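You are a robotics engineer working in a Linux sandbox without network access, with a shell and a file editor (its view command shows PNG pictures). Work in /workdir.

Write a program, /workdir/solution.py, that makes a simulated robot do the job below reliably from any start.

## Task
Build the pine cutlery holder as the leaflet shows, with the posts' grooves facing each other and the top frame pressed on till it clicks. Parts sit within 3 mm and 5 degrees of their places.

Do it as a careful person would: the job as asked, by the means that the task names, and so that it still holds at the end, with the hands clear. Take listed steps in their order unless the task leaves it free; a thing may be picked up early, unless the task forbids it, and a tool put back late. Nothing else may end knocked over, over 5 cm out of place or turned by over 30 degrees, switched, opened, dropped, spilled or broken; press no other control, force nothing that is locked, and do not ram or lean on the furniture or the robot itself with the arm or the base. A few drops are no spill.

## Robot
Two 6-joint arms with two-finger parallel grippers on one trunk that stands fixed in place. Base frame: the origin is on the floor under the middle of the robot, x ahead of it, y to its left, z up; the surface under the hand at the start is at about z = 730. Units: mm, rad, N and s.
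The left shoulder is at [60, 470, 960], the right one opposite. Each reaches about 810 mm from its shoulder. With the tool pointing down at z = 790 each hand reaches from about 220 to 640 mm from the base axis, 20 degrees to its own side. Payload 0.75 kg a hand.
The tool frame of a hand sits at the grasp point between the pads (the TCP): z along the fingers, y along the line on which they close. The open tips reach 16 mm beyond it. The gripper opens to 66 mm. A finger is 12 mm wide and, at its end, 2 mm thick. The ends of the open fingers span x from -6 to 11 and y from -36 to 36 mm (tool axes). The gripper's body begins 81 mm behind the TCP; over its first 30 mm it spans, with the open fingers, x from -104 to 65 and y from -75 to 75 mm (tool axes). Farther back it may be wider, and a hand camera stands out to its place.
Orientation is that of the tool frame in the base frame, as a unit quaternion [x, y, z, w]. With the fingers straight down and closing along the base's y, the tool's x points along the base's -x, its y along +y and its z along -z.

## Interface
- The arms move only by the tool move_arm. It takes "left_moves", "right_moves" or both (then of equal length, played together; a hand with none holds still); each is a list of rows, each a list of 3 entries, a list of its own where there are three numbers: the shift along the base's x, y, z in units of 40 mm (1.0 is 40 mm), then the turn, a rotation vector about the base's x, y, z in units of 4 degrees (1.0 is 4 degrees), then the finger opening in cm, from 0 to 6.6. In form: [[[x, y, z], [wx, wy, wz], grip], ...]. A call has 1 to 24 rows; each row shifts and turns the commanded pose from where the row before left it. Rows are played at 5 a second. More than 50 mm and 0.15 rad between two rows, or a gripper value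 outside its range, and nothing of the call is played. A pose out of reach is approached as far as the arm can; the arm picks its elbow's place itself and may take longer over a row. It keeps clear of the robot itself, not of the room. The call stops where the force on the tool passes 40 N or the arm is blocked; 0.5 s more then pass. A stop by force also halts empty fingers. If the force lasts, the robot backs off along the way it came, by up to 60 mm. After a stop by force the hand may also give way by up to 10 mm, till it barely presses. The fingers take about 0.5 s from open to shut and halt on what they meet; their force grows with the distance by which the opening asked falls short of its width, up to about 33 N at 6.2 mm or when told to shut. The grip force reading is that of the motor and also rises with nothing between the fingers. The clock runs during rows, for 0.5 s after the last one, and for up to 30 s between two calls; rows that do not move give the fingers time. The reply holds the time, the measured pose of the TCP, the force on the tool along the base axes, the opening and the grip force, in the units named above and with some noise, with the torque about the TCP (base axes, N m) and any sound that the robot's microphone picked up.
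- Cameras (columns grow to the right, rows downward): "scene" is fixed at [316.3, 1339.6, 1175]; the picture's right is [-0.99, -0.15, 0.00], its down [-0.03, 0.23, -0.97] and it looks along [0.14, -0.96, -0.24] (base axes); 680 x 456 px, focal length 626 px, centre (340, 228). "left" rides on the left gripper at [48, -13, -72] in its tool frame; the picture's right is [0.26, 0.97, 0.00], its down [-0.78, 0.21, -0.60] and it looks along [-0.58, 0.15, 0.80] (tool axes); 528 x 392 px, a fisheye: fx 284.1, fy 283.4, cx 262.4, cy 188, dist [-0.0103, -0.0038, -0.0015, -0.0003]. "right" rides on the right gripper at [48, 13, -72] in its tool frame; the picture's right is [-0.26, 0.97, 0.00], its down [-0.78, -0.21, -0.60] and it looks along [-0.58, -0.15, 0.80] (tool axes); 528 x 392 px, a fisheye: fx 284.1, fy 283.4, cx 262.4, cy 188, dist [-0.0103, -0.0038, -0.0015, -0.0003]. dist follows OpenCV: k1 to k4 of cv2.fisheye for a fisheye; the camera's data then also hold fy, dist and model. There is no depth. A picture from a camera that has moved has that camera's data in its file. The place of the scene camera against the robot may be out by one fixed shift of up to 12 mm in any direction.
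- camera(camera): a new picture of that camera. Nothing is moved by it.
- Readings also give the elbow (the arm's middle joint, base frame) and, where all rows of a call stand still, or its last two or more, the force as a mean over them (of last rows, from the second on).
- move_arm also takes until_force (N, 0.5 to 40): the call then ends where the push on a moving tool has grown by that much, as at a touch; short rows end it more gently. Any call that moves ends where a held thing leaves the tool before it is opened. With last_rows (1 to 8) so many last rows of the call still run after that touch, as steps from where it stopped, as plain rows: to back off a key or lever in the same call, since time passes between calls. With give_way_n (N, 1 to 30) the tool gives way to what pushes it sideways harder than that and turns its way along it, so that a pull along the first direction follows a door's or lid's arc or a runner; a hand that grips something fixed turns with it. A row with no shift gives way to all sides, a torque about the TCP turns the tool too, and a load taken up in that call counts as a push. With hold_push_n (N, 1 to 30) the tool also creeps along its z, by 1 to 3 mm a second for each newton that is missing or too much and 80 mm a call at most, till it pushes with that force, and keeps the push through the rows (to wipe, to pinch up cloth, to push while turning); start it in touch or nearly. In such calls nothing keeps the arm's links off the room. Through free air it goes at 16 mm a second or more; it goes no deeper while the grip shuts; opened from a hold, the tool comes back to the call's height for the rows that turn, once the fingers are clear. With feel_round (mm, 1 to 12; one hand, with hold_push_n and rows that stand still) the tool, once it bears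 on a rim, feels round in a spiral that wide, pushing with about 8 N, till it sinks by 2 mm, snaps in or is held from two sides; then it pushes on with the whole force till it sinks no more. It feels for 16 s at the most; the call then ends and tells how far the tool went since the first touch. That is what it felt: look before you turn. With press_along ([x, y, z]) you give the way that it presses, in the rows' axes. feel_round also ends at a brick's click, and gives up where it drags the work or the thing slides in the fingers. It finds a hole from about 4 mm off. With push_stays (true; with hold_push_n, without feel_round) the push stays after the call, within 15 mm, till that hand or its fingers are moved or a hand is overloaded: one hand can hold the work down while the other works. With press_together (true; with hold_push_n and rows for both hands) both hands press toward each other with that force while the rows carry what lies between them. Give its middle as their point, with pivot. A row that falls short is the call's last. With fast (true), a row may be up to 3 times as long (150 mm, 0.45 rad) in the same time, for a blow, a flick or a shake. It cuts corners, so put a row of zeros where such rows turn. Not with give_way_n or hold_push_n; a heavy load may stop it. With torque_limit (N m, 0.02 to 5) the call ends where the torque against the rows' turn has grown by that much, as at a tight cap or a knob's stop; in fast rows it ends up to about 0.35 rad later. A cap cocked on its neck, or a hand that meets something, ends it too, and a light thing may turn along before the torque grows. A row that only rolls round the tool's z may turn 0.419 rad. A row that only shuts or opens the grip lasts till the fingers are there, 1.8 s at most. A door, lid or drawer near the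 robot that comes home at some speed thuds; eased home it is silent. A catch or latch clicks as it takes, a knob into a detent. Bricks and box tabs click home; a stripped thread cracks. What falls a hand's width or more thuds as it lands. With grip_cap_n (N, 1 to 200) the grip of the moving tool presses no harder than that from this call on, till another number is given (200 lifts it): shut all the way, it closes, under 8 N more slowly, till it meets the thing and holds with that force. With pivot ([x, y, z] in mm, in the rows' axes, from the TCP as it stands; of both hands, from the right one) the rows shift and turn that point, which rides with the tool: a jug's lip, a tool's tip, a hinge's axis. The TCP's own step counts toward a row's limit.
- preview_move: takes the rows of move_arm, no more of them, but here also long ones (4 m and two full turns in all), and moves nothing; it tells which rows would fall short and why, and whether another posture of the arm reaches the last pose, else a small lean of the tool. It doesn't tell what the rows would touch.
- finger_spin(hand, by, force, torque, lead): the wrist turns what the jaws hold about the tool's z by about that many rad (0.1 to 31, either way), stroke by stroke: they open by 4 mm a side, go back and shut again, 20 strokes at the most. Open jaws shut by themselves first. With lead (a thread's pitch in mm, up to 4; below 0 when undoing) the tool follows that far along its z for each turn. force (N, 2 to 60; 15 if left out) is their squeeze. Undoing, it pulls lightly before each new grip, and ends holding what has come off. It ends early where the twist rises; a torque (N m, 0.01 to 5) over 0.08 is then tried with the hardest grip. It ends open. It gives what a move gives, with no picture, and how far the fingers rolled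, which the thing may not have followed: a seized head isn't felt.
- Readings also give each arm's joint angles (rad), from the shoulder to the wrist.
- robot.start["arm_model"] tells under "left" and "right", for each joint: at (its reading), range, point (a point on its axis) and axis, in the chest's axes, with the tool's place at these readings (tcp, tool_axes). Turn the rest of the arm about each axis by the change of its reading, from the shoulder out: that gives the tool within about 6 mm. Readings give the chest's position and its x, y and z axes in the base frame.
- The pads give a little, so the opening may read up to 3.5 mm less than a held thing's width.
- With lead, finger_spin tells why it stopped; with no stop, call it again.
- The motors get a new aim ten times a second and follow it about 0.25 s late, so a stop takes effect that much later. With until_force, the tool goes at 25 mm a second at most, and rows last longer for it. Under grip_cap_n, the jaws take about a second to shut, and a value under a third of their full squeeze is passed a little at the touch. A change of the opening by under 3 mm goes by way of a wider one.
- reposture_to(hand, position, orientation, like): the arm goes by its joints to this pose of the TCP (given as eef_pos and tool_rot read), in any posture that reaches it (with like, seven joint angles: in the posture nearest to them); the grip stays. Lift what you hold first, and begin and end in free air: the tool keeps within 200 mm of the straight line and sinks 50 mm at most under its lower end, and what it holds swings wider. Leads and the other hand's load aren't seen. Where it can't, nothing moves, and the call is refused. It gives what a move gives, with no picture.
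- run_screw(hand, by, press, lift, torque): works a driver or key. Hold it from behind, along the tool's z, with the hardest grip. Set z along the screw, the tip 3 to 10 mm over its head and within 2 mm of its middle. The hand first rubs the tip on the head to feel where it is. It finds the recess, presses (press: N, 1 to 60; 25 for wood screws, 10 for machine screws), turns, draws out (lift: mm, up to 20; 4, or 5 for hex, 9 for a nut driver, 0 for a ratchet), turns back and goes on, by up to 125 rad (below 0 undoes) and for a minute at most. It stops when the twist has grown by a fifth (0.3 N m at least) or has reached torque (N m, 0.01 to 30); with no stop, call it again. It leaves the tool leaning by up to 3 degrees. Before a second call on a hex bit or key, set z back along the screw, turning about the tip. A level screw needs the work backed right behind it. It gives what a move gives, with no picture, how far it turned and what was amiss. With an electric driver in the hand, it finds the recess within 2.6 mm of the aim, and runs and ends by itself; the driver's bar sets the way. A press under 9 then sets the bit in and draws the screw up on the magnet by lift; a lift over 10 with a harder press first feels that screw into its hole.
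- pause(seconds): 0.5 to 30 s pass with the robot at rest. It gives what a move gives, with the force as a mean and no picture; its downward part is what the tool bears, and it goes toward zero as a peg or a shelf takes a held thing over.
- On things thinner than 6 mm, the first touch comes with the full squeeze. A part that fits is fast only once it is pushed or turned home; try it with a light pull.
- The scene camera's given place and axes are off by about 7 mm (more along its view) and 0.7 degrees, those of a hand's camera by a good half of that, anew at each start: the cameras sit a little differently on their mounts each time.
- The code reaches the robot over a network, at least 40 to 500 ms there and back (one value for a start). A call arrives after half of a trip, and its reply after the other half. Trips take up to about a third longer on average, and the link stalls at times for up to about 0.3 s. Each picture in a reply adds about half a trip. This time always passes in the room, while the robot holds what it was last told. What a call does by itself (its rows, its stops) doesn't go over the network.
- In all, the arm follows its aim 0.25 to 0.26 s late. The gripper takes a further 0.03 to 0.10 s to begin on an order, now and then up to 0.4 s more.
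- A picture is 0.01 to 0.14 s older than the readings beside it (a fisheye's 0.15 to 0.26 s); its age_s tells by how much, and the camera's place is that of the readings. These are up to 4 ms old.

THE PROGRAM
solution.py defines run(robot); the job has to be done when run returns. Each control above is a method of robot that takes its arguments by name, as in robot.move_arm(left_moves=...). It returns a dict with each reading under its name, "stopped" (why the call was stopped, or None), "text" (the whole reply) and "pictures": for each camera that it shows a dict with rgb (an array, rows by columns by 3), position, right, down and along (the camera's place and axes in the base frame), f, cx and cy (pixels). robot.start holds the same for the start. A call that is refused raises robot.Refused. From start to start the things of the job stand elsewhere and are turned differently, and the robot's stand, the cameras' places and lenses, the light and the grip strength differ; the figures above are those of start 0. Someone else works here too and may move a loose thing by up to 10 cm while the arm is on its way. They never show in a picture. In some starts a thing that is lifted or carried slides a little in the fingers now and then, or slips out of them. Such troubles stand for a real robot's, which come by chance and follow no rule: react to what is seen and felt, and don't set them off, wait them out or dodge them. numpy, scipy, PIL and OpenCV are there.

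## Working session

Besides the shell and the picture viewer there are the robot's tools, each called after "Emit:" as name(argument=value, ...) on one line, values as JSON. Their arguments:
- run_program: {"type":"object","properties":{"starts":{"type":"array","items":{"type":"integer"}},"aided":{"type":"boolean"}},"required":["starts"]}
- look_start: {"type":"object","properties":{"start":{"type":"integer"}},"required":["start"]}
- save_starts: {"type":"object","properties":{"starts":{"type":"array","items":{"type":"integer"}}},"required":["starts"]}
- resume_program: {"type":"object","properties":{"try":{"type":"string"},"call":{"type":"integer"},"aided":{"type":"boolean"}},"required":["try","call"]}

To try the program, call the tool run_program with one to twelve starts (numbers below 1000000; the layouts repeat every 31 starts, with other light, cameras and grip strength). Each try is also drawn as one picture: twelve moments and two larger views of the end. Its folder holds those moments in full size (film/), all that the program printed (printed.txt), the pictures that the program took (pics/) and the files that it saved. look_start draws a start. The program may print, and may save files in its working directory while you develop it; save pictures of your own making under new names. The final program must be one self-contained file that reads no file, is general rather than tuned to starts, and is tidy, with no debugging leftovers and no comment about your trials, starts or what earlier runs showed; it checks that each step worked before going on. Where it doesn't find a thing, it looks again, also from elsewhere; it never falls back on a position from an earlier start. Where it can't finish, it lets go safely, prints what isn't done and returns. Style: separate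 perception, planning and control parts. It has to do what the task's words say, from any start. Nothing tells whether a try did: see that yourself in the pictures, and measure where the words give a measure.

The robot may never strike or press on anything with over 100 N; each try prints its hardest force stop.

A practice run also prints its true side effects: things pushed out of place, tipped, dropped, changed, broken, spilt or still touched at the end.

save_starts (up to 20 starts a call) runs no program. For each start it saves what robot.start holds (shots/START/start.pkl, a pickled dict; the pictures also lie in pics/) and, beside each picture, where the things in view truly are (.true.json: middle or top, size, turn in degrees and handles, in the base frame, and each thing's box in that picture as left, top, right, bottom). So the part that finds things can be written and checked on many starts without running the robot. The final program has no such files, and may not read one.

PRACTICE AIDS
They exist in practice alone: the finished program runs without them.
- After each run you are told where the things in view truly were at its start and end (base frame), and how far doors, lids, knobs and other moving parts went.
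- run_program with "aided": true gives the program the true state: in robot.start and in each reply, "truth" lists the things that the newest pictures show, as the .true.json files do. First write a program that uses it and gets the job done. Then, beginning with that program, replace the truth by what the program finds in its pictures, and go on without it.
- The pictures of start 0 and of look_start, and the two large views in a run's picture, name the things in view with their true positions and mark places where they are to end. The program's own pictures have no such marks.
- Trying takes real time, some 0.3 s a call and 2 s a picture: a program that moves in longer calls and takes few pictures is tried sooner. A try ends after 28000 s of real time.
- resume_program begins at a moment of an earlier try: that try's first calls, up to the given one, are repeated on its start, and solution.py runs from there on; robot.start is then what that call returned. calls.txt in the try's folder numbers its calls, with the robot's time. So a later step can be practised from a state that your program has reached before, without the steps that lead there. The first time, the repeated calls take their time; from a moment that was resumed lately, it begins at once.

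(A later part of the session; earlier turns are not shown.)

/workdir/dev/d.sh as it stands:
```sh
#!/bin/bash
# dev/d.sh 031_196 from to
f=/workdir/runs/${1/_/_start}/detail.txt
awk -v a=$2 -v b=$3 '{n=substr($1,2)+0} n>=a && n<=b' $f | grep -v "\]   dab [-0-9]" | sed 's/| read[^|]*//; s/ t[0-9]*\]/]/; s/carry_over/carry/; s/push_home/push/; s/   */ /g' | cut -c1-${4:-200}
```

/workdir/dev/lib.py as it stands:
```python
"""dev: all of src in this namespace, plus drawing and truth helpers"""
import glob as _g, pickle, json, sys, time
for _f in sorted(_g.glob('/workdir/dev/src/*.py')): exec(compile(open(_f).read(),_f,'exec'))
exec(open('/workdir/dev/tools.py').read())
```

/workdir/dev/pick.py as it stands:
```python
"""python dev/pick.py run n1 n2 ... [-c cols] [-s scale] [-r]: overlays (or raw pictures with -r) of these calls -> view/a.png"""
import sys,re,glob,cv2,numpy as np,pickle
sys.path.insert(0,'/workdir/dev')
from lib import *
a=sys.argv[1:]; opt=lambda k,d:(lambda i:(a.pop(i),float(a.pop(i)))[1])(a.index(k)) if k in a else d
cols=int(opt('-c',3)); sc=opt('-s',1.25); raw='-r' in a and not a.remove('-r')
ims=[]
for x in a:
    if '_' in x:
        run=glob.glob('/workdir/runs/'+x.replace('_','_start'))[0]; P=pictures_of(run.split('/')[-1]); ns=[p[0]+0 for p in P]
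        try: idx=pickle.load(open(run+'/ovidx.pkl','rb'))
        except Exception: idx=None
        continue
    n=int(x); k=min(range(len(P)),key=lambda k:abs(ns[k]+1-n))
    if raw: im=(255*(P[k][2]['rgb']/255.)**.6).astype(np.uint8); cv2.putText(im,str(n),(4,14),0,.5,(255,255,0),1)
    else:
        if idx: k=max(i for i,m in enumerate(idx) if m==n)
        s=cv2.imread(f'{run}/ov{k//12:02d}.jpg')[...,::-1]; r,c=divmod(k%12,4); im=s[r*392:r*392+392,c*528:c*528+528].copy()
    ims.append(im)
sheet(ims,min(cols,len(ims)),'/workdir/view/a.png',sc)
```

Emit:
run_program(starts=[326,327,329,320,331,334,315,318,323,324,311,317])

```text
start 326: the program ran to its end; ended at 910 s after 548 calls; force stops 0; side effects: none; picture: runs/046_start326/film.png
truly, at the start (base frame, mm): pine base middle [523.0, -130.0, 740.0], turned 171.0 degrees; corner post middle [452.0, 257.0, 793.0], turned -16.0 degrees; corner post middle [434.0, 194.0, 793.0], turned -106.0 degrees; corner post middle [416.0, 131.0, 793.0], turned 164.0 degrees; corner post middle [397.0, 67.0, 793.0], turned -16.0 degrees; wide panel middle [504.0, 138.0, 782.0], turned 74.0 degrees; wide panel middle [585.0, 115.0, 782.0], turned 74.0 degrees; narrow panel middle [372.0, -318.0, 782.0], turned -94.0 degrees; narrow panel middle [456.0, -324.0, 782.0], turned -94.0 degrees; narrow panel middle [541.0, -329.0, 782.0], turned -94.0 degrees; top frame middle [470.0, -507.0, 752.0], turned 40.0 degrees; panel board middle [452.0, -399.0, 743.0], turned -94.0 degrees; post board middle [506.0, 138.0, 743.0], turned -106.0 degrees; cup middle [714.0, -267.0, 767.0], turned -86.0 degrees; saucer middle [713.0, -250.0, 741.0], turned -90.0 degrees; kettle lid middle [840.0, -456.0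, 924.0], turned to -0.0 degrees (shut 0.0, open 82.0)
truly, at the end (base frame, mm): pine base middle [365.0, -75.0, 740.0], turned -101.0 degrees; corner post middle [340.0, -7.0, 791.0], turned -101.0 degrees; corner post middle [317.0, -130.0, 791.0], turned -11.0 degrees; corner post middle [413.0, -21.0, 791.0], turned 168.0 degrees; corner post middle [390.0, -143.0, 791.0], turned 79.0 degrees; wide panel middle [330.0, -70.0, 794.0], turned -101.0 degrees; wide panel middle [398.0, -82.0, 794.0], turned 79.0 degrees; narrow panel middle [353.0, -136.0, 794.0], turned 169.0 degrees; narrow panel middle [376.0, -14.0, 794.0], turned 169.0 degrees; narrow panel middle [363.0, -76.0, 794.0], turned 169.0 degrees; top frame middle [365.0, -75.0, 852.0], turned 79.0 degrees; panel board middle [452.0, -399.0, 743.0], turned -94.0 degrees
truly, parts that move: kettle lid turns from 0 (shut) to 82 (open) degrees: -0 at the start, -0 to -0 on the way, -0 at the end; kettle switch turns from 0 (shut) to 14 (open) degrees: 0 at the start, 0 to 0 on the way, 0 at the end
[548 t910]  Pr20 Pr10 cl0:1 [Sr5c] cl0:1 cl15:2 cr20:6 wl5:2 T proud3 <306:wide panel does not stand right down in its place.> proud3 wl-30:4 er5:1 er-5:8b1 dr-5:6 !snap tr0:1 <548:OK> | cpu 96s

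start 327: the program ran to its end; ended at 1204 s after 628 calls; force stops 0; side effects: none; picture: runs/046_start327/film.png
truly, at the start (base frame, mm): pine base middle [562.0, 65.0, 740.0], turned 37.0 degrees; corner post middle [435.0, 430.0, 793.0], turned 4.0 degrees; corner post middle [440.0, 364.0, 793.0], turned -86.0 degrees; corner post middle [445.0, 298.0, 793.0], turned -176.0 degrees; corner post middle [450.0, 232.0, 793.0], turned 4.0 degrees; wide panel middle [524.0, 336.0, 782.0], turned 94.0 degrees; wide panel middle [609.0, 342.0, 782.0], turned 94.0 degrees; narrow panel middle [420.0, -115.0, 782.0], turned -90.0 degrees; narrow panel middle [505.0, -115.0, 782.0], turned -90.0 degrees; narrow panel middle [590.0, -115.0, 782.0], turned -90.0 degrees; top frame middle [572.0, -254.0, 752.0], turned -54.0 degrees; post board middle [527.0, 336.0, 743.0], turned -86.0 degrees; panel board middle [505.0, -190.0, 743.0], turned -90.0 degrees
truly, at the end (base frame, mm): pine base middle [458.0, 26.0, 740.0], turned -2.0 degrees; corner post middle [395.0, -9.0, 791.0], turned -1.0 degrees; corner post middle [397.0, 65.0, 791.0], turned -92.0 degrees; corner post middle [521.0, 61.0, 792.0], turned 178.0 degrees; corner post middle [519.0, -13.0, 791.0], turned 89.0 degrees; wide panel middle [457.0, -8.0, 794.0], turned -2.0 degrees; wide panel middle [460.0, 61.0, 794.0], turned 178.0 degrees; narrow panel middle [396.0, 28.0, 794.0], turned 88.0 degrees; narrow panel middle [520.0, 25.0, 794.0], turned -92.0 degrees; narrow panel middle [458.0, 25.0, 794.0], turned -92.0 degrees; top frame middle [458.0, 26.0, 852.0], turned -2.0 degrees
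truly, parts that move: kettle lid turns from 0 (shut) to 82 (open) degrees: -0 at the start, -0 to -0 on the way, -0 at the end
[628 t1204]  Pl30 Pl20 Pl10 Pl10 Pl10 Pl10 Pl20 Pl10 cl10:4 [Sl15c] cl0:2 W cl20:3 cl20:5 wl0:4 wl0:2 er30:11b5 [Sl0w] er-15:7 T dr30:2 [Sl0e] !snap tr-25:2 <628:OK> | cpu 100s

start 329: the program ran to its end; ended at 1245 s after 617 calls; force stops 0; side effects: none; picture: runs/046_start329/film.png
truly, at the start (base frame, mm): pine base middle [497.0, 90.0, 740.0], turned 8.0 degrees; corner post middle [441.0, 468.0, 793.0], turned -4.0 degrees; corner post middle [436.0, 402.0, 793.0], turned -94.0 degrees; corner post middle [431.0, 336.0, 793.0], turned 176.0 degrees; corner post middle [426.0, 271.0, 793.0], turned -4.0 degrees; wide panel middle [516.0, 362.0, 782.0], turned 86.0 degrees; wide panel middle [600.0, 355.0, 782.0], turned 86.0 degrees; narrow panel middle [420.0, -115.0, 782.0], turned -90.0 degrees; narrow panel middle [505.0, -115.0, 782.0], turned -90.0 degrees; narrow panel middle [590.0, -115.0, 782.0], turned -90.0 degrees; top frame middle [444.0, -247.0, 752.0], turned 6.0 degrees; post board middle [518.0, 362.0, 743.0], turned -94.0 degrees; panel board middle [505.0, -190.0, 743.0], turned -90.0 degrees
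truly, at the end (base frame, mm): pine base middle [454.0, 32.0, 740.0], turned 6.0 degrees; corner post middle [397.0, -11.0, 791.0], turned 7.0 degrees; corner post middle [389.0, 62.0, 791.0], turned -84.0 degrees; corner post middle [512.0, 76.0, 791.0], turned -174.0 degrees; corner post middle [520.0, 3.0, 791.0], turned 96.0 degrees; wide panel middle [450.0, 67.0, 794.0], turned -174.0 degrees; wide panel middle [458.0, -2.0, 794.0], turned 6.0 degrees; narrow panel middle [393.0, 26.0, 794.0], turned 97.0 degrees; narrow panel middle [516.0, 40.0, 794.0], turned -83.0 degrees; narrow panel middle [454.0, 33.0, 794.0], turned -83.0 degrees; top frame middle [454.0, 32.0, 852.0], turned 6.0 degrees; post board middle [518.0, 362.0, 743.0], turned -94.0 degrees
truly, parts that move: kettle lid turns from 0 (shut) to 82 (open) degrees: -0 at the start, -0 to -0 on the way, -0 at the end; kettle switch turns from 0 (shut) to 14 (open) degrees: 0 at the start, 0 to 0 on the way, 0 at the end
[617 t1245]  Pl10 Pl0 Pl10 Pl20 cl0:8b1 cl0:1 cl15:1 cl20:3 wl0:4 wl0:3 er30:5 [Sl0w] <402:end panel stuck on its way down.> er-10:3 dr30:28b4 !snap tr30:1 <617:OK> | cpu 113s

start 320: the program ran to its end; ended at 2496 s after 1431 calls; force stops 0; side effects: ch long1 is still touched; picture: runs/046_start320/film.png
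truly, at the start (base frame, mm): pine base middle [382.0, -103.0, 740.0], turned -4.0 degrees; corner post middle [220.0, 257.0, 793.0], turned -2.0 degrees; corner post middle [218.0, 191.0, 793.0], turned -92.0 degrees; corner post middle [216.0, 125.0, 793.0], turned 178.0 degrees; corner post middle [213.0, 59.0, 793.0], turned -2.0 degrees; wide panel middle [299.0, 154.0, 782.0], turned 88.0 degrees; wide panel middle [384.0, 151.0, 782.0], turned 88.0 degrees; narrow panel middle [223.0, -257.0, 782.0], turned -89.0 degrees; narrow panel middle [308.0, -256.0, 782.0], turned -89.0 degrees; narrow panel middle [393.0, -255.0, 782.0], turned -89.0 degrees; top frame middle [418.0, -400.0, 752.0], turned 164.0 degrees; post board middle [302.0, 154.0, 743.0], turned -92.0 degrees; panel board middle [309.0, -331.0, 743.0], turned -89.0 degrees; cup middle [564.0, -217.0, 767.0], turned -86.0 degrees; saucer middle [563.0, -200.0, 741.0], turned -90.0 degrees; kettle lid middle [690.0, -406.0, 924.0], turned to -0.0 degrees (shut 0.0, open 82.0)
truly, at the end (base frame, mm): pine base middle [297.0, -54.0, 740.0], turned -8.0 degrees; corner post middle [231.0, -82.0, 791.0], turned -8.0 degrees; corner post middle [241.0, -9.0, 791.0], turned -98.0 degrees; corner post middle [364.0, -27.0, 791.0], turned 172.0 degrees; corner post middle [353.0, -100.0, 791.0], turned 81.0 degrees; wide panel middle [300.0, 154.0, 782.0], turned 88.0 degrees; wide panel middle [227.0, 153.0, 796.0], turned -92.0 degrees; narrow panel middle [223.0, -257.0, 782.0], turned -89.0 degrees; narrow panel middle [308.0, -256.0, 782.0], turned -89.0 degrees; narrow panel middle [393.0, -255.0, 782.0], turned -89.0 degrees; top frame middle [418.0, -400.0, 752.0], turned 164.0 degrees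; post board middle [302.0, 154.0, 743.0], turned -92.0 degrees; silver sachet middle [537.0, -52.0, 733.0]; panel board middle [309.0, -331.0, 743.0], turned -89.0 degrees
truly, parts that move: kettle lid turns from 0 (shut) to 82 (open) degrees: -0 at the start, -0 to -0 on the way, -0 at the end; kettle switch turns from 0 (shut) to 14 (open) degrees: 0 at the start, 0 to 0 on the way, 0 at the end
[1431 t2496]  cr0:3 [Sr0c] cl0:17b5 cl10:3 W cl10:3 <316:wide panel did not go in.> <423:wide panel did not go in.> <450:post board is not where it should be.> <602:part to put back stuck on its way down.> <664:part to put back stuck on its way down.> <700:part to put back stuck on its way down.> <726:post board is not where it should be.> <760:part to put back stuck on its way down.> <782:post board is not where it should be.> <818:part to put back stuck on its way down.> <853:part to put back stuck on its way down.> <899:part to put back stuck on its way down.> <984:part to put back stuck on its way down.> <1153:part to put back stuck on its way down.> <1183:part to put back stuck on its way down.> <1289:part to put back stuck on its way down.> <1431:part to put back stuck on its way down.> <1431:Not done: fitting wide panel, fitting wide panel, fitting end panel, fitting end panel, fitting divider, fitting top frame, taking hands clear.> | cpu 213s

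start 331: the program ran to its end; ended at 1129 s after 614 calls; force stops 0; side effects: none; picture: runs/046_start331/film.png
truly, at the start (base frame, mm): pine base middle [535.0, -110.0, 740.0], turned -159.0 degrees; corner post middle [425.0, 258.0, 793.0], turned 2.0 degrees; corner post middle [427.0, 192.0, 793.0], turned -88.0 degrees; corner post middle [430.0, 126.0, 793.0], turned -178.0 degrees; corner post middle [433.0, 60.0, 793.0], turned 2.0 degrees; wide panel middle [511.0, 161.0, 782.0], turned 92.0 degrees; wide panel middle [596.0, 164.0, 782.0], turned 92.0 degrees; narrow panel middle [417.0, -282.0, 782.0], turned -90.0 degrees; narrow panel middle [502.0, -282.0, 782.0], turned -90.0 degrees; narrow panel middle [587.0, -282.0, 782.0], turned -90.0 degrees; top frame middle [455.0, -453.0, 752.0], turned 164.0 degrees; post board middle [514.0, 161.0, 743.0], turned -88.0 degrees; panel board middle [502.0, -357.0, 743.0], turned -90.0 degrees
truly, at the end (base frame, mm): pine base middle [452.0, -75.0, 740.0], turned 169.0 degrees; corner post middle [520.0, -51.0, 791.0], turned 169.0 degrees; corner post middle [384.0, -100.0, 791.0], turned -11.0 degrees; corner post middle [398.0, -27.0, 791.0], turned -101.0 degrees; corner post middle [505.0, -124.0, 791.0], turned 79.0 degrees; wide panel middle [445.0, -109.0, 794.0], turned -11.0 degrees; wide panel middle [458.0, -41.0, 794.0], turned 169.0 degrees; narrow panel middle [513.0, -87.0, 794.0], turned 79.0 degrees; narrow panel middle [391.0, -63.0, 794.0], turned -101.0 degrees; narrow panel middle [451.0, -77.0, 794.0], turned -101.0 degrees; top frame middle [452.0, -75.0, 852.0], turned 169.0 degrees; panel board middle [502.0, -357.0, 743.0], turned -90.0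 degrees
truly, parts that move: kettle lid turns from 0 (shut) to 82 (open) degrees: -0 at the start, -0 to -0 on the way, -0 at the end
[614 t1129]  Pr0 Pr30 Pr20 cl15:3 [Sr-5c] W cl15:5 [Sr15c] cl10:8 [Sr0c] cl10:2 wl-30:3 [Sr5w] wl-30:2 er0:4 er-10:1 dr5:5b1 !snap tr5:2 <614:OK> | cpu 102s

start 334: the program ran to its end; ended at 885 s after 507 calls; force stops 0; side effects: none; picture: runs/046_start334/film.png
truly, at the start (base frame, mm): pine base middle [566.0, -14.0, 740.0], turned -165.0 degrees; corner post middle [455.0, 340.0, 793.0], turned 0.0 degrees; corner post middle [454.0, 274.0, 793.0], turned -90.0 degrees; corner post middle [454.0, 208.0, 793.0], turned 180.0 degrees; corner post middle [454.0, 142.0, 793.0], turned 0.0 degrees; wide panel middle [537.0, 240.0, 782.0], turned 90.0 degrees; wide panel middle [622.0, 239.0, 782.0], turned 90.0 degrees; narrow panel middle [431.0, -191.0, 782.0], turned -97.0 degrees; narrow panel middle [516.0, -201.0, 782.0], turned -97.0 degrees; narrow panel middle [600.0, -211.0, 782.0], turned -97.0 degrees; top frame middle [452.0, -303.0, 752.0], turned -176.0 degrees; post board middle [539.0, 240.0, 743.0], turned -90.0 degrees; panel board middle [507.0, -276.0, 743.0], turned -97.0 degrees
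truly, at the end (base frame, mm): pine base middle [444.0, -39.0, 740.0], turned 158.0 degrees; corner post middle [488.0, -97.0, 791.0], turned 68.0 degrees; corner post middle [401.0, 19.0, 791.0], turned -112.0 degrees; corner post middle [516.0, -28.0, 791.0], turned 158.0 degrees; corner post middle [373.0, -50.0, 791.0], turned -22.0 degrees; wide panel middle [431.0, -71.0, 794.0], turned -22.0 degrees; wide panel middle [458.0, -7.0, 794.0], turned 158.0 degrees; narrow panel middle [387.0, -16.0, 794.0], turned -113.0 degrees; narrow panel middle [444.0, -41.0, 794.0], turned -113.0 degrees; top frame middle [444.0, -39.0, 852.0], turned 158.0 degrees
[507 t885]  Pr30 Pr20 cl45:2 cl35:8b1 [Sr30c] cl5:1 cl20:7 wl5:1 T wl10:1 er5:4 [Sr0w] er5:3 dr10:3 !snap tr10:1 <507:OK> | cpu 89s

start 315: the program ran to its end; ended at 821 s after 520 calls; force stops 0; side effects: none; picture: runs/046_start315/film.png
truly, at the start (base frame, mm): pine base middle [468.0, -100.0, 740.0], turned 158.0 degrees; corner post middle [382.0, 247.0, 793.0], turned 3.0 degrees; corner post middle [385.0, 181.0, 793.0], turned -87.0 degrees; corner post middle [388.0, 115.0, 793.0], turned -177.0 degrees; corner post middle [391.0, 49.0, 793.0], turned 3.0 degrees; wide panel middle [469.0, 151.0, 782.0], turned 93.0 degrees; wide panel middle [553.0, 155.0, 782.0], turned 93.0 degrees; narrow panel middle [370.0, -265.0, 782.0], turned -90.0 degrees; narrow panel middle [455.0, -265.0, 782.0], turned -90.0 degrees; narrow panel middle [540.0, -265.0, 782.0], turned -90.0 degrees; top frame middle [416.0, -437.0, 752.0], turned 106.0 degrees; panel board middle [455.0, -340.0, 743.0], turned -90.0 degrees; post board middle [471.0, 151.0, 743.0], turned -87.0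 degrees; cup middle [714.0, -217.0, 767.0], turned -86.0 degrees; saucer middle [713.0, -200.0, 741.0], turned -90.0 degrees; silver sachet middle [687.0, -52.0, 733.0]
truly, at the end (base frame, mm): pine base middle [394.0, -64.0, 740.0], turned -1.0 degrees; corner post middle [331.0, -99.0, 791.0], turned -1.0 degrees; corner post middle [455.0, -102.0, 791.0], turned 89.0 degrees; corner post middle [333.0, -26.0, 791.0], turned -91.0 degrees; corner post middle [457.0, -28.0, 791.0], turned 179.0 degrees; wide panel middle [393.0, -98.0, 794.0], turned -2.0 degrees; wide panel middle [394.0, -30.0, 794.0], turned 179.0 degrees; narrow panel middle [332.0, -62.0, 794.0], turned -91.0 degrees; narrow panel middle [456.0, -65.0, 794.0], turned -91.0 degrees; narrow panel middle [393.0, -65.0, 794.0], turned -91.0 degrees; top frame middle [394.0, -64.0, 852.0], turned 178.0 degrees; panel board middle [455.0, -341.0, 743.0], turned -90.0 degrees
truly, parts that move: kettle lid turns from 0 (shut) to 82 (open) degrees: -0 at the start, -0 to -0 on the way, -0 at the end
[520 t821]  Pr10 cl10:2 [Sr0c] cl5:4 cl10:1 cr15:6 wl10:15b2 [Sr0w] wl5:2 er5:2 er-5:2 dr-5:3 !snap tr0:3 <520:OK> | cpu 84s

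start 318: the program ran to its end; ended at 985 s after 545 calls; force stops 0; side effects: none; picture: runs/046_start318/film.png
truly, at the start (base frame, mm): pine base middle [532.0, -41.0, 740.0], turned 3.0 degrees; corner post middle [427.0, 349.0, 793.0], turned 1.0 degrees; corner post middle [428.0, 283.0, 793.0], turned -89.0 degrees; corner post middle [429.0, 217.0, 793.0], turned -179.0 degrees; corner post middle [430.0, 151.0, 793.0], turned 1.0 degrees; wide panel middle [511.0, 251.0, 782.0], turned 91.0 degrees; wide panel middle [596.0, 252.0, 782.0], turned 91.0 degrees; narrow panel middle [420.0, -215.0, 782.0], turned -90.0 degrees; narrow panel middle [505.0, -215.0, 782.0], turned -90.0 degrees; narrow panel middle [590.0, -215.0, 782.0], turned -90.0 degrees; top frame middle [581.0, -331.0, 752.0], turned 17.0 degrees; post board middle [514.0, 251.0, 743.0], turned -89.0 degrees; panel board middle [505.0, -290.0, 743.0], turned -90.0 degrees
truly, at the end (base frame, mm): pine base middle [454.0, -57.0, 740.0], turned 168.0 degrees; corner post middle [522.0, -33.0, 791.0], turned 168.0 degrees; corner post middle [385.0, -80.0, 791.0], turned -12.0 degrees; corner post middle [400.0, -8.0, 791.0], turned -102.0 degrees; corner post middle [506.0, -106.0, 791.0], turned 78.0 degrees; wide panel middle [446.0, -91.0, 794.0], turned -12.0 degrees; wide panel middle [460.0, -23.0, 794.0], turned 168.0 degrees; narrow panel middle [393.0, -44.0, 794.0], turned -102.0 degrees; narrow panel middle [452.0, -58.0, 794.0], turned -102.0 degrees; top frame middle [454.0, -57.0, 852.0], turned 168.0 degrees
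truly, parts that move: kettle lid turns from 0 (shut) to 82 (open) degrees: -0 at the start, -0 to -0 on the way, -0 at the end; kettle switch turns from 0 (shut) to 14 (open) degrees: 0 at the start, 0 to 0 on the way, 0 at the end
[545 t985]  Pr0 Pl30 Pr0 Pr40 Pr20 cl5:6 [Sr10c] cl0:2 cl10:1 cl25:4 [Sl0c] wl5:1 wl10:5 er5:2 [Sr0w] er0:9 dr5:1 !snap tr5:1 <545:OK> | cpu 95s

start 323: the program ran to its end; ended at 926 s after 546 calls; force stops 0; side effects: none; picture: runs/046_start323/film.png
truly, at the start (base frame, mm): pine base middle [497.0, -101.0, 740.0], turned -37.0 degrees; corner post middle [436.0, 269.0, 793.0], turned -4.0 degrees; corner post middle [431.0, 203.0, 793.0], turned -94.0 degrees; corner post middle [426.0, 137.0, 793.0], turned 176.0 degrees; corner post middle [421.0, 71.0, 793.0], turned -4.0 degrees; wide panel middle [511.0, 163.0, 782.0], turned 86.0 degrees; wide panel middle [595.0, 157.0, 782.0], turned 86.0 degrees; narrow panel middle [378.0, -300.0, 782.0], turned -97.0 degrees; narrow panel middle [462.0, -311.0, 782.0], turned -97.0 degrees; narrow panel middle [546.0, -322.0, 782.0], turned -97.0 degrees; top frame middle [382.0, -487.0, 752.0], turned -84.0 degrees; panel board middle [453.0, -385.0, 743.0], turned -97.0 degrees; cup middle [714.0, -267.0, 767.0], turned -86.0 degrees; saucer middle [713.0, -250.0, 741.0], turned -90.0 degrees; post board middle [513.0, 163.0, 743.0], turned -94.0 degrees; silver sachet middle [687.0, -102.0, 733.0]
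truly, at the end (base frame, mm): pine base middle [363.0, -64.0, 740.0], turned 89.0 degrees; corner post middle [399.0, -127.0, 791.0], turned 90.0 degrees; corner post middle [325.0, -126.0, 791.0], turned -1.0 degrees; corner post middle [400.0, -2.0, 791.0], turned 179.0 degrees; corner post middle [326.0, -2.0, 791.0], turned -91.0 degrees; wide panel middle [328.0, -63.0, 794.0], turned -91.0 degrees; wide panel middle [397.0, -64.0, 794.0], turned 89.0 degrees; narrow panel middle [362.0, -126.0, 794.0], turned 179.0 degrees; narrow panel middle [363.0, -2.0, 794.0], turned 179.0 degrees; narrow panel middle [361.0, -63.0, 794.0], turned 179.0 degrees; top frame middle [363.0, -64.0, 852.0], turned -91.0 degrees; panel board middle [453.0, -385.0, 743.0], turned -97.0 degrees
truly, parts that move: kettle lid turns from 0 (shut) to 82 (open) degrees: -0 at the start, -0 to -0 on the way, -0 at the end; kettle switch turns from 0 (shut) to 14 (open) degrees: 0 at the start, 0 to 0 on the way, 0 at the end
[546 t926]  Pr10 <25:base is not where it was.> Pr10 Pr-10 cl0:2 cl5:2 [Sr0c] cl0:6 cl10:3 wl5:5 <325:wide panel stuck on its way down.> ~-17 wl-30:6b1 er5:5 er-5:2 dr-5:3 !snap tr0:1 <546:OK> | cpu 104s

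start 324: the program ran to its end; ended at 844 s after 477 calls; force stops 0; side effects: none; picture: runs/046_start324/film.png
truly, at the start (base frame, mm): pine base middle [523.0, 66.0, 740.0], turned -173.0 degrees; corner post middle [357.0, 433.0, 793.0], turned -1.0 degrees; corner post middle [356.0, 367.0, 793.0], turned -91.0 degrees; corner post middle [354.0, 301.0, 793.0], turned 179.0 degrees; corner post middle [353.0, 235.0, 793.0], turned -1.0 degrees; wide panel middle [438.0, 331.0, 782.0], turned 89.0 degrees; wide panel middle [523.0, 329.0, 782.0], turned 89.0 degrees; narrow panel middle [362.0, -113.0, 782.0], turned -82.0 degrees; narrow panel middle [446.0, -101.0, 782.0], turned -82.0 degrees; narrow panel middle [531.0, -89.0, 782.0], turned -82.0 degrees; top frame middle [418.0, -268.0, 752.0], turned -162.0 degrees; panel board middle [457.0, -175.0, 743.0], turned -82.0 degrees; post board middle [440.0, 331.0, 743.0], turned -91.0 degrees; cup middle [714.0, -67.0, 767.0], turned -86.0 degrees; saucer middle [713.0, -50.0, 741.0], turned -90.0 degrees; silver sachet middle [687.0, 98.0, 733.0]
truly, at the end (base frame, mm): pine base middle [392.0, 50.0, 740.0], turned 173.0 degrees; corner post middle [334.0, 94.0, 791.0], turned -97.0 degrees; corner post middle [458.0, 79.0, 792.0], turned 173.0 degrees; corner post middle [449.0, 6.0, 792.0], turned 83.0 degrees; corner post middle [326.0, 20.0, 791.0], turned -7.0 degrees; wide panel middle [396.0, 84.0, 794.0], turned 173.0 degrees; wide panel middle [388.0, 16.0, 794.0], turned -7.0 degrees; narrow panel middle [453.0, 43.0, 794.0], turned -97.0 degrees; narrow panel middle [330.0, 57.0, 794.0], turned 83.0 degrees; narrow panel middle [392.0, 51.0, 794.0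], turned -97.0 degrees; top frame middle [392.0, 50.0, 852.0], turned 173.0 degrees; post board middle [440.0, 331.0, 743.0], turned -91.0 degrees
truly, parts that move: kettle lid turns from 0 (shut) to 82 (open) degrees: -0 at the start, -0 to -0 on the way, -0 at the end
[477 t844]  Pl30 Pl20 cl5:5 cl0:2 W cl0:7 cl15:3 wl0:2 [Sl0w] wl5:2 er-10:3 el25:3 dr-15:3 !snap tr15:1 <477:OK> | cpu 79s

start 311: the program ran to its end; ended at 813 s after 493 calls; force stops 0; side effects: none; picture: runs/046_start311/film.png
truly, at the start (base frame, mm): pine base middle [470.0, -154.0, 740.0], turned 118.0 degrees; corner post middle [376.0, 247.0, 793.0], turned 0.0 degrees; corner post middle [376.0, 181.0, 793.0], turned -90.0 degrees; corner post middle [377.0, 115.0, 793.0], turned -180.0 degrees; corner post middle [377.0, 49.0, 793.0], turned 0.0 degrees; wide panel middle [459.0, 148.0, 782.0], turned 90.0 degrees; wide panel middle [544.0, 148.0, 782.0], turned 90.0 degrees; narrow panel middle [366.0, -357.0, 782.0], turned -93.0 degrees; narrow panel middle [451.0, -361.0, 782.0], turned -93.0 degrees; narrow panel middle [536.0, -365.0, 782.0], turned -93.0 degrees; top frame middle [360.0, -480.0, 752.0], turned -94.0 degrees; panel board middle [447.0, -436.0, 743.0], turned -93.0 degrees; post board middle [462.0, 148.0, 743.0], turned -90.0 degrees; cup middle [714.0, -267.0, 767.0], turned -86.0 degrees; saucer middle [713.0, -250.0, 741.0], turned -90.0 degrees; kettle lid middle [840.0, -455.0, 924.0], turned to -0.0 degrees (shut 0.0, open 82.0)
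truly, at the end (base frame, mm): pine base middle [397.0, -69.0, 740.0], turned -8.0 degrees; corner post middle [464.0, -41.0, 791.0], turned 172.0 degrees; corner post middle [453.0, -114.0, 791.0], turned 82.0 degrees; corner post middle [331.0, -97.0, 791.0], turned -8.0 degrees; corner post middle [341.0, -24.0, 791.0], turned -98.0 degrees; wide panel middle [392.0, -103.0, 794.0], turned -8.0 degrees; wide panel middle [402.0, -35.0, 794.0], turned 172.0 degrees; narrow panel middle [336.0, -61.0, 794.0], turned -98.0 degrees; narrow panel middle [458.0, -78.0, 794.0], turned -98.0 degrees; narrow panel middle [397.0, -70.0, 794.0], turned -99.0 degrees; top frame middle [397.0, -69.0, 852.0], turned -8.0 degrees; panel board middle [447.0, -436.0, 743.0], turned -93.0 degrees
truly, parts that move: kettle lid turns from 0 (shut) to 82 (open) degrees: -0 at the start, -0 to -0 on the way, -0 at the end
[493 t813]  Pr10 Pr-10 cl5:2 cl15:1 cr15:5 [Sr0c] cl5:1 wl10:2 [Sr0w] ~11 wl10:8 er5:1 er-5:6 dr0:2 !snap tr0:2 <493:OK> | cpu 88s

start 317: the program ran to its end; ended at 4975 s after 2363 calls; force stops 0; side effects: none; picture: runs/046_start317/film.png
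truly, at the start (base frame, mm): pine base middle [496.0, -8.0, 740.0], turned 76.0 degrees; corner post middle [342.0, 366.0, 793.0], turned 1.0 degrees; corner post middle [343.0, 300.0, 793.0], turned -89.0 degrees; corner post middle [344.0, 234.0, 793.0], turned -179.0 degrees; corner post middle [346.0, 168.0, 793.0], turned 1.0 degrees; wide panel middle [426.0, 268.0, 782.0], turned 91.0 degrees; wide panel middle [511.0, 270.0, 782.0], turned 91.0 degrees; narrow panel middle [321.0, -230.0, 782.0], turned -92.0 degrees; narrow panel middle [406.0, -233.0, 782.0], turned -92.0 degrees; narrow panel middle [491.0, -237.0, 782.0], turned -92.0 degrees; top frame middle [519.0, -358.0, 752.0], turned -154.0 degrees; panel board middle [403.0, -308.0, 743.0], turned -92.0 degrees; cup middle [664.0, -167.0, 767.0], turned -86.0 degrees; saucer middle [663.0, -150.0, 741.0], turned -90.0 degrees; post board middle [429.0, 268.0, 743.0], turned -89.0 degrees; silver sachet middle [637.0, -2.0, 733.0]
truly, at the end (base frame, mm): pine base middle [366.0, -57.0, 740.0], turned 106.0 degrees; corner post middle [314.0, -8.0, 791.0], turned -75.0 degrees; corner post middle [385.0, 13.0, 792.0], turned -164.0 degrees; corner post middle [419.0, -107.0, 792.0], turned 106.0 degrees; corner post middle [348.0, -128.0, 792.0], turned 16.0 degrees; wide panel middle [400.0, -47.0, 794.0], turned 106.0 degrees; wide panel middle [333.0, -68.0, 794.0], turned -74.0 degrees; narrow panel middle [350.0, 3.0, 794.0], turned -164.0 degrees; narrow panel middle [383.0, -118.0, 794.0], turned -163.0 degrees; narrow panel middle [366.0, -52.0, 794.0], turned -173.0 degrees; top frame middle [524.0, -352.0, 752.0], turned -154.0 degrees; panel board middle [403.0, -308.0, 743.0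], turned -92.0 degrees; post board middle [429.0, 268.0, 743.0], turned -89.0 degrees
truly, parts that move: kettle lid turns from 0 (shut) to 82 (open) degrees: -0 at the start, -0 to -0 on the way, -0 at the end; kettle switch turns from 0 (shut) to 14 (open) degrees: 0 at the start, 0 to 0 on the way, 0 at the end
[2363 t4975]  Pl30 Pl20 cl0:3 W cl0:2 [Sl0c] cl10:6 W cl10:5b2 wl0:4 wl0:1 er0:5 [Sr0e] er0:5 ~-14 dr-5:7 <619:top frame did not go in.> !right hand out of reach, approached as far as the  <664:right arm's move ended early: out of reach.> ~29 pr0:1 [Sl0e] [Sl0e] [Sl0e] <923:top frame did not go in.> <1055:top frame did not go in.> ~29 pr0:1 [Sl0e] <1243:top frame did not go in.> <1379:top frame did not go in.> ~12 pr10:1 [Sl0e] [Sl0e] proud3 <1474:end panel does not stand right down in its place.> <1631:top frame did not go in.> <1770:top frame did not go in.> ~9 pr10:1 [Sl0e] <1897:top frame stuck on its way down.> <1945:top frame stuck on its way down.> ~-12 pr-10:1 [Sl0e] <2136:top frame did not go in.> <2263:top frame did not go in.> ~13 pr25:1 [Sr0e] [Sr0d] proud-1 <2359:divider does not stand right down in its place.> <2363:Not done: fitting top frame, seating divider.> | cpu 647s
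```

```bash
cd /workdir; grep -n "== divider" runs/046_start317/detail.txt | head -2; n=$(grep "== divider" runs/046_start317/detail.txt | head -1 | sed 's/\[\([0-9]*\).*/\1/'); dev/d.sh 046_317 $n $((n+75)) 190
```

```text
252:[440 t836] == divider right part 9 lean -5 at [-1.  0. 77.] slot [0. 0.] cost 0.1 tip [0. 0. 0.]
1671:[2328 t4892] == divider right part 9 lean 0 at [-9.  0. 78.] slot [0. 0.] cost 0.1 tip [0. 0. 0.]
[440] look release ov15 True part 7:26/1.00/0.99 base:62/0.95/0.88 b0 pitch -0.4 proud 0.2
[440] fitted end panel dabs 5 blocked 0 final 0.00 0.00 0.00 0.00 0.00 0.00 part 7:23/0.97/0.92
[440] == divider right part 9 lean -5 at [-1. 0. 77.] slot [0. 0.] cost 0.1 tip [0. 0. 0.]
[442] look pick ov15 True part 9:45/0.97/0.97 panel board:26/0.98/0.93 p0
[444] look pick ov15 True part 9:45/0.86/0.99 panel board:12/0.92/1.00 p0
[445] shut 5.3 22.1
[447] look pick held 0.18 -0.05 1.19 0.03 0.33 0.17 part 9:45/0.94/0.98 p4
[449] look pick held 0.27 0.07 1.04 -0.33 0.35 0.11 part 9:45/0.89/0.92 p4,p12
[451] carry h 114.8 seen 0.60 2.05 114.61 0.53 -0.33 0.29 | held -0.01 -0.06 1.16 0.09 0.56 -0.07 | F [-2. -2. 1.] 0.91 0.86 b5,p0,p10
[453] carry h 94.5 seen 0.04 -0.86 94.45 -0.04 -0.12 -0.17 | held -0.04 -0.08 1.19 0.09 0.57 -0.10 | F [5. 5. 1.] 0.91 0.89 b1,p0
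[455] dab h 94.2 seen 0.11 -1.49 94.17 -0.28 0.13 0.36 | held -0.06 -0.09 1.20 0.07 0.58 -0.13 | F [1. 0. 2.] 0.91 0.86 b1,p0
[457] lower h 86.8 seen -4.89 -1.75 84.26 -0.18 4.67 0.15 | held 0.48 -0.06 0.49 0.22 -4.01 -0.03 | F [2. 4. 7.] 0.86 0.76 b1,p0,p10
[459] lower h 80.1 seen 7.32 -2.28 79.93 0.02 -0.27 -0.48 | held 3.30 -0.11 1.13 0.20 -3.58 0.33 | F [-6. -8. 4.] 0.68 0.82 b1,p0,p10,p35,p35
[461] dab h 83.3 seen -1.39 -0.66 82.90 -0.22 0.79 -0.45 | held 3.35 -0.14 1.14 0.21 -3.72 0.46 | F [3. 5. 6.] 0.66 0.86 b1,p0,p10,p35,p35
[463] dab h 89.7 seen -12.21 1.74 84.88 0.96 8.88 0.59 | held 1.72 -0.32 -1.11 1.39 -12.28 0.48 | F [ 1. -0. 6.] 0.83 0.86 b1,p0,p10,p35
[465] dab h 90.4 seen -0.09 1.15 90.31 -0.16 0.23 0.27 | held 1.76 -0.35 -1.16 1.30 -12.39 0.41 | F [1. 1. 3.] 0.75 0.88 b1,p0,p10
[467] lower h 80.2 seen -0.14 1.01 80.08 -0.10 0.21 0.33 | held 1.79 -0.37 -1.19 1.26 -12.45 0.35 | F [2. 2. 3.] 0.79 0.88 b1,p0,p10
[469] dab h 80.6 seen 0.02 0.45 80.58 0.13 0.12 -0.50 | held 1.79 -0.37 -1.20 1.24 -12.41 0.32 | F [-1. -1. 2.] 0.77 0.87 b1,p0,p10
[471] dab h 79.8 seen 0.45 0.72 79.61 0.02 -0.27 -0.10 | held 1.80 -0.36 -1.19 1.21 -12.40 0.29 | F [1. 1. 2.] 0.78 0.86 b1,p0,p10
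[473] dab h 82.2 seen 0.07 0.14 82.04 0.29 0.33 -0.15 | held 1.81 -0.37 -1.20 1.23 -12.42 0.28 | F [2. 0. 3.] 0.76 0.88 b1,p0,p10
[475] lower h 74.8 seen -0.77 -0.34 74.63 0.25 0.33 -0.17 | held 1.82 -0.36 -1.20 1.25 -12.43 0.29 | F [ 2. -0. 3.] 0.76 0.89 b1,p0,p10
[477] lower h 68.1 seen 0.63 0.37 68.08 0.41 -0.01 -0.25 | held 1.81 -0.35 -1.19 1.24 -12.47 0.29 | F [3. 3. 2.] 0.77 0.77 b1,p0,p10
[479] push dz -8.0 h 63.7 seen -0.31 -0.35 63.48 0.30 0.31 -0.42 | held 1.80 -0.35 -1.19 1.24 -12.55 0.29 | F [ 1. -0. 2.] 0.77 0.87 b3,p0,p10
[481] push dz -14.0 h 49.4 seen 0.32 0.23 49.16 0.46 0.47 -0.34 | held 1.90 -0.35 -1.22 1.29 -12.64 0.30 | F [2. 0. 3.] 0.76 0.77 b3,p0,p10
[483] push dz -20.0 h 29.8 seen -0.17 0.21 29.72 0.67 0.11 -0.49 | held 1.81 -0.33 -1.20 1.31 -12.55 0.35 | F [ 1. -0. 2.] 0.71 0.80 b3,p0,p10
[485] push dz -20.0 h 9.3 seen -2.32 -0.53 8.30 -0.15 1.83 -1.39 | held 1.40 -0.17 -0.30 0.55 -14.39 0.26 | F [2. 2. 2.] 0.88 0.73 b3,p0,p10
[487] push dz -12.8 h 2.2 seen -3.47 -1.01 1.10 -0.43 2.10 -1.80 | held 1.26 -0.08 -0.58 0.58 -14.39 0.19 | F [ 5. 7. 10.] 0.82 0.82 b3,p0,p10
[489] push dz -5.7 h 1.4 seen -5.42 -1.11 0.18 -0.74 2.34 -1.76 | held 0.93 -0.01 -0.64 0.56 -14.25 0.11 | F [ 1. 0. 11.] 0.86 0.81 b3,p0,p10
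[493] look release ov17 True part 9:38/0.86/0.93 base:0/0.00/0.38 b0 pitch 0.8 proud 0.3
[493] fitted divider dabs 7 blocked 0 final 0.00 0.00 0.00 0.00 0.00 0.00 part 9:40/0.66/0.97
[493] == top frame right top frame lean 0 at [-0. -2. 23.] slot [0. 0.] cost 0.1 tip [0. 0. 0.]
[496] look pick ov17 True top frame:176/0.78/0.93 top frame:176/0.78/0.93 t0
[498] look pick ov17 True top frame:133/0.73/0.84 top frame:133/0.73/0.84 t0
[499] shut 13.1 22.6
[501] look pick held -0.22 0.14 -0.61 -0.21 -0.21 -0.08 top frame:125/0.76/0.92 t4,t12
[503] look pick held -0.22 0.17 -0.62 -0.24 -0.21 -0.12 top frame:125/0.73/0.85 t4,t12
[505] carry h 32.6 seen -0.57 111.96 32.02 0.63 0.18 0.17 | held -0.22 0.22 -0.68 -0.25 -0.10 -0.08 | F [ 0. -1. -1.] 0.72 0.85 b5,t0,t10
[507] carry h 36.7 seen -1.52 4.22 36.33 0.31 0.18 -0.07 | held -0.03 0.11 -0.76 -0.27 -0.11 -0.18 | F [-5. -6. -2.] 0.74 0.76 b1,t0,t10
[509] carry h 17.3 seen 0.85 -2.43 16.74 -0.62 -0.13 0.38 | held 0.02 0.07 -0.79 -0.30 -0.15 -0.16 | F [ 0. 2. -1.] 0.74 0.74 b0,t0,t10
[511] dab h 14.7 seen -0.07 -0.77 14.58 -0.05 -0.06 0.35 | held 0.02 0.04 -0.81 -0.35 -0.16 -0.15 | F [1. 1. 2.] 0.72 0.78 b0,t0,t10
[513] dab h 11.5 seen 0.32 -0.27 11.47 -0.09 0.01 -0.52 | held 0.01 0.03 -0.81 -0.35 -0.14 -0.13 | F [1. 1. 2.] 0.74 0.78 b0,t0,t10
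[515] lower h 8.3 seen 0.71 -0.82 7.92 0.43 -0.11 -0.84 | held -0.05 0.04 -0.79 -0.15 0.73 -0.14 | F [3. 2. 7.] 0.68 0.77 b0,t0,t10
[515] blocked 8.0 mates [7.5 7.8 8.3 8.1] -> aim [-0.22 0.11 0.05]
```

```bash
cd /workdir; python dev/pick.py 046_317 455 457 459 461 463 465 467 473 477 483 489 493 -c 4 -s 0.95
```

```text
(no output)
```

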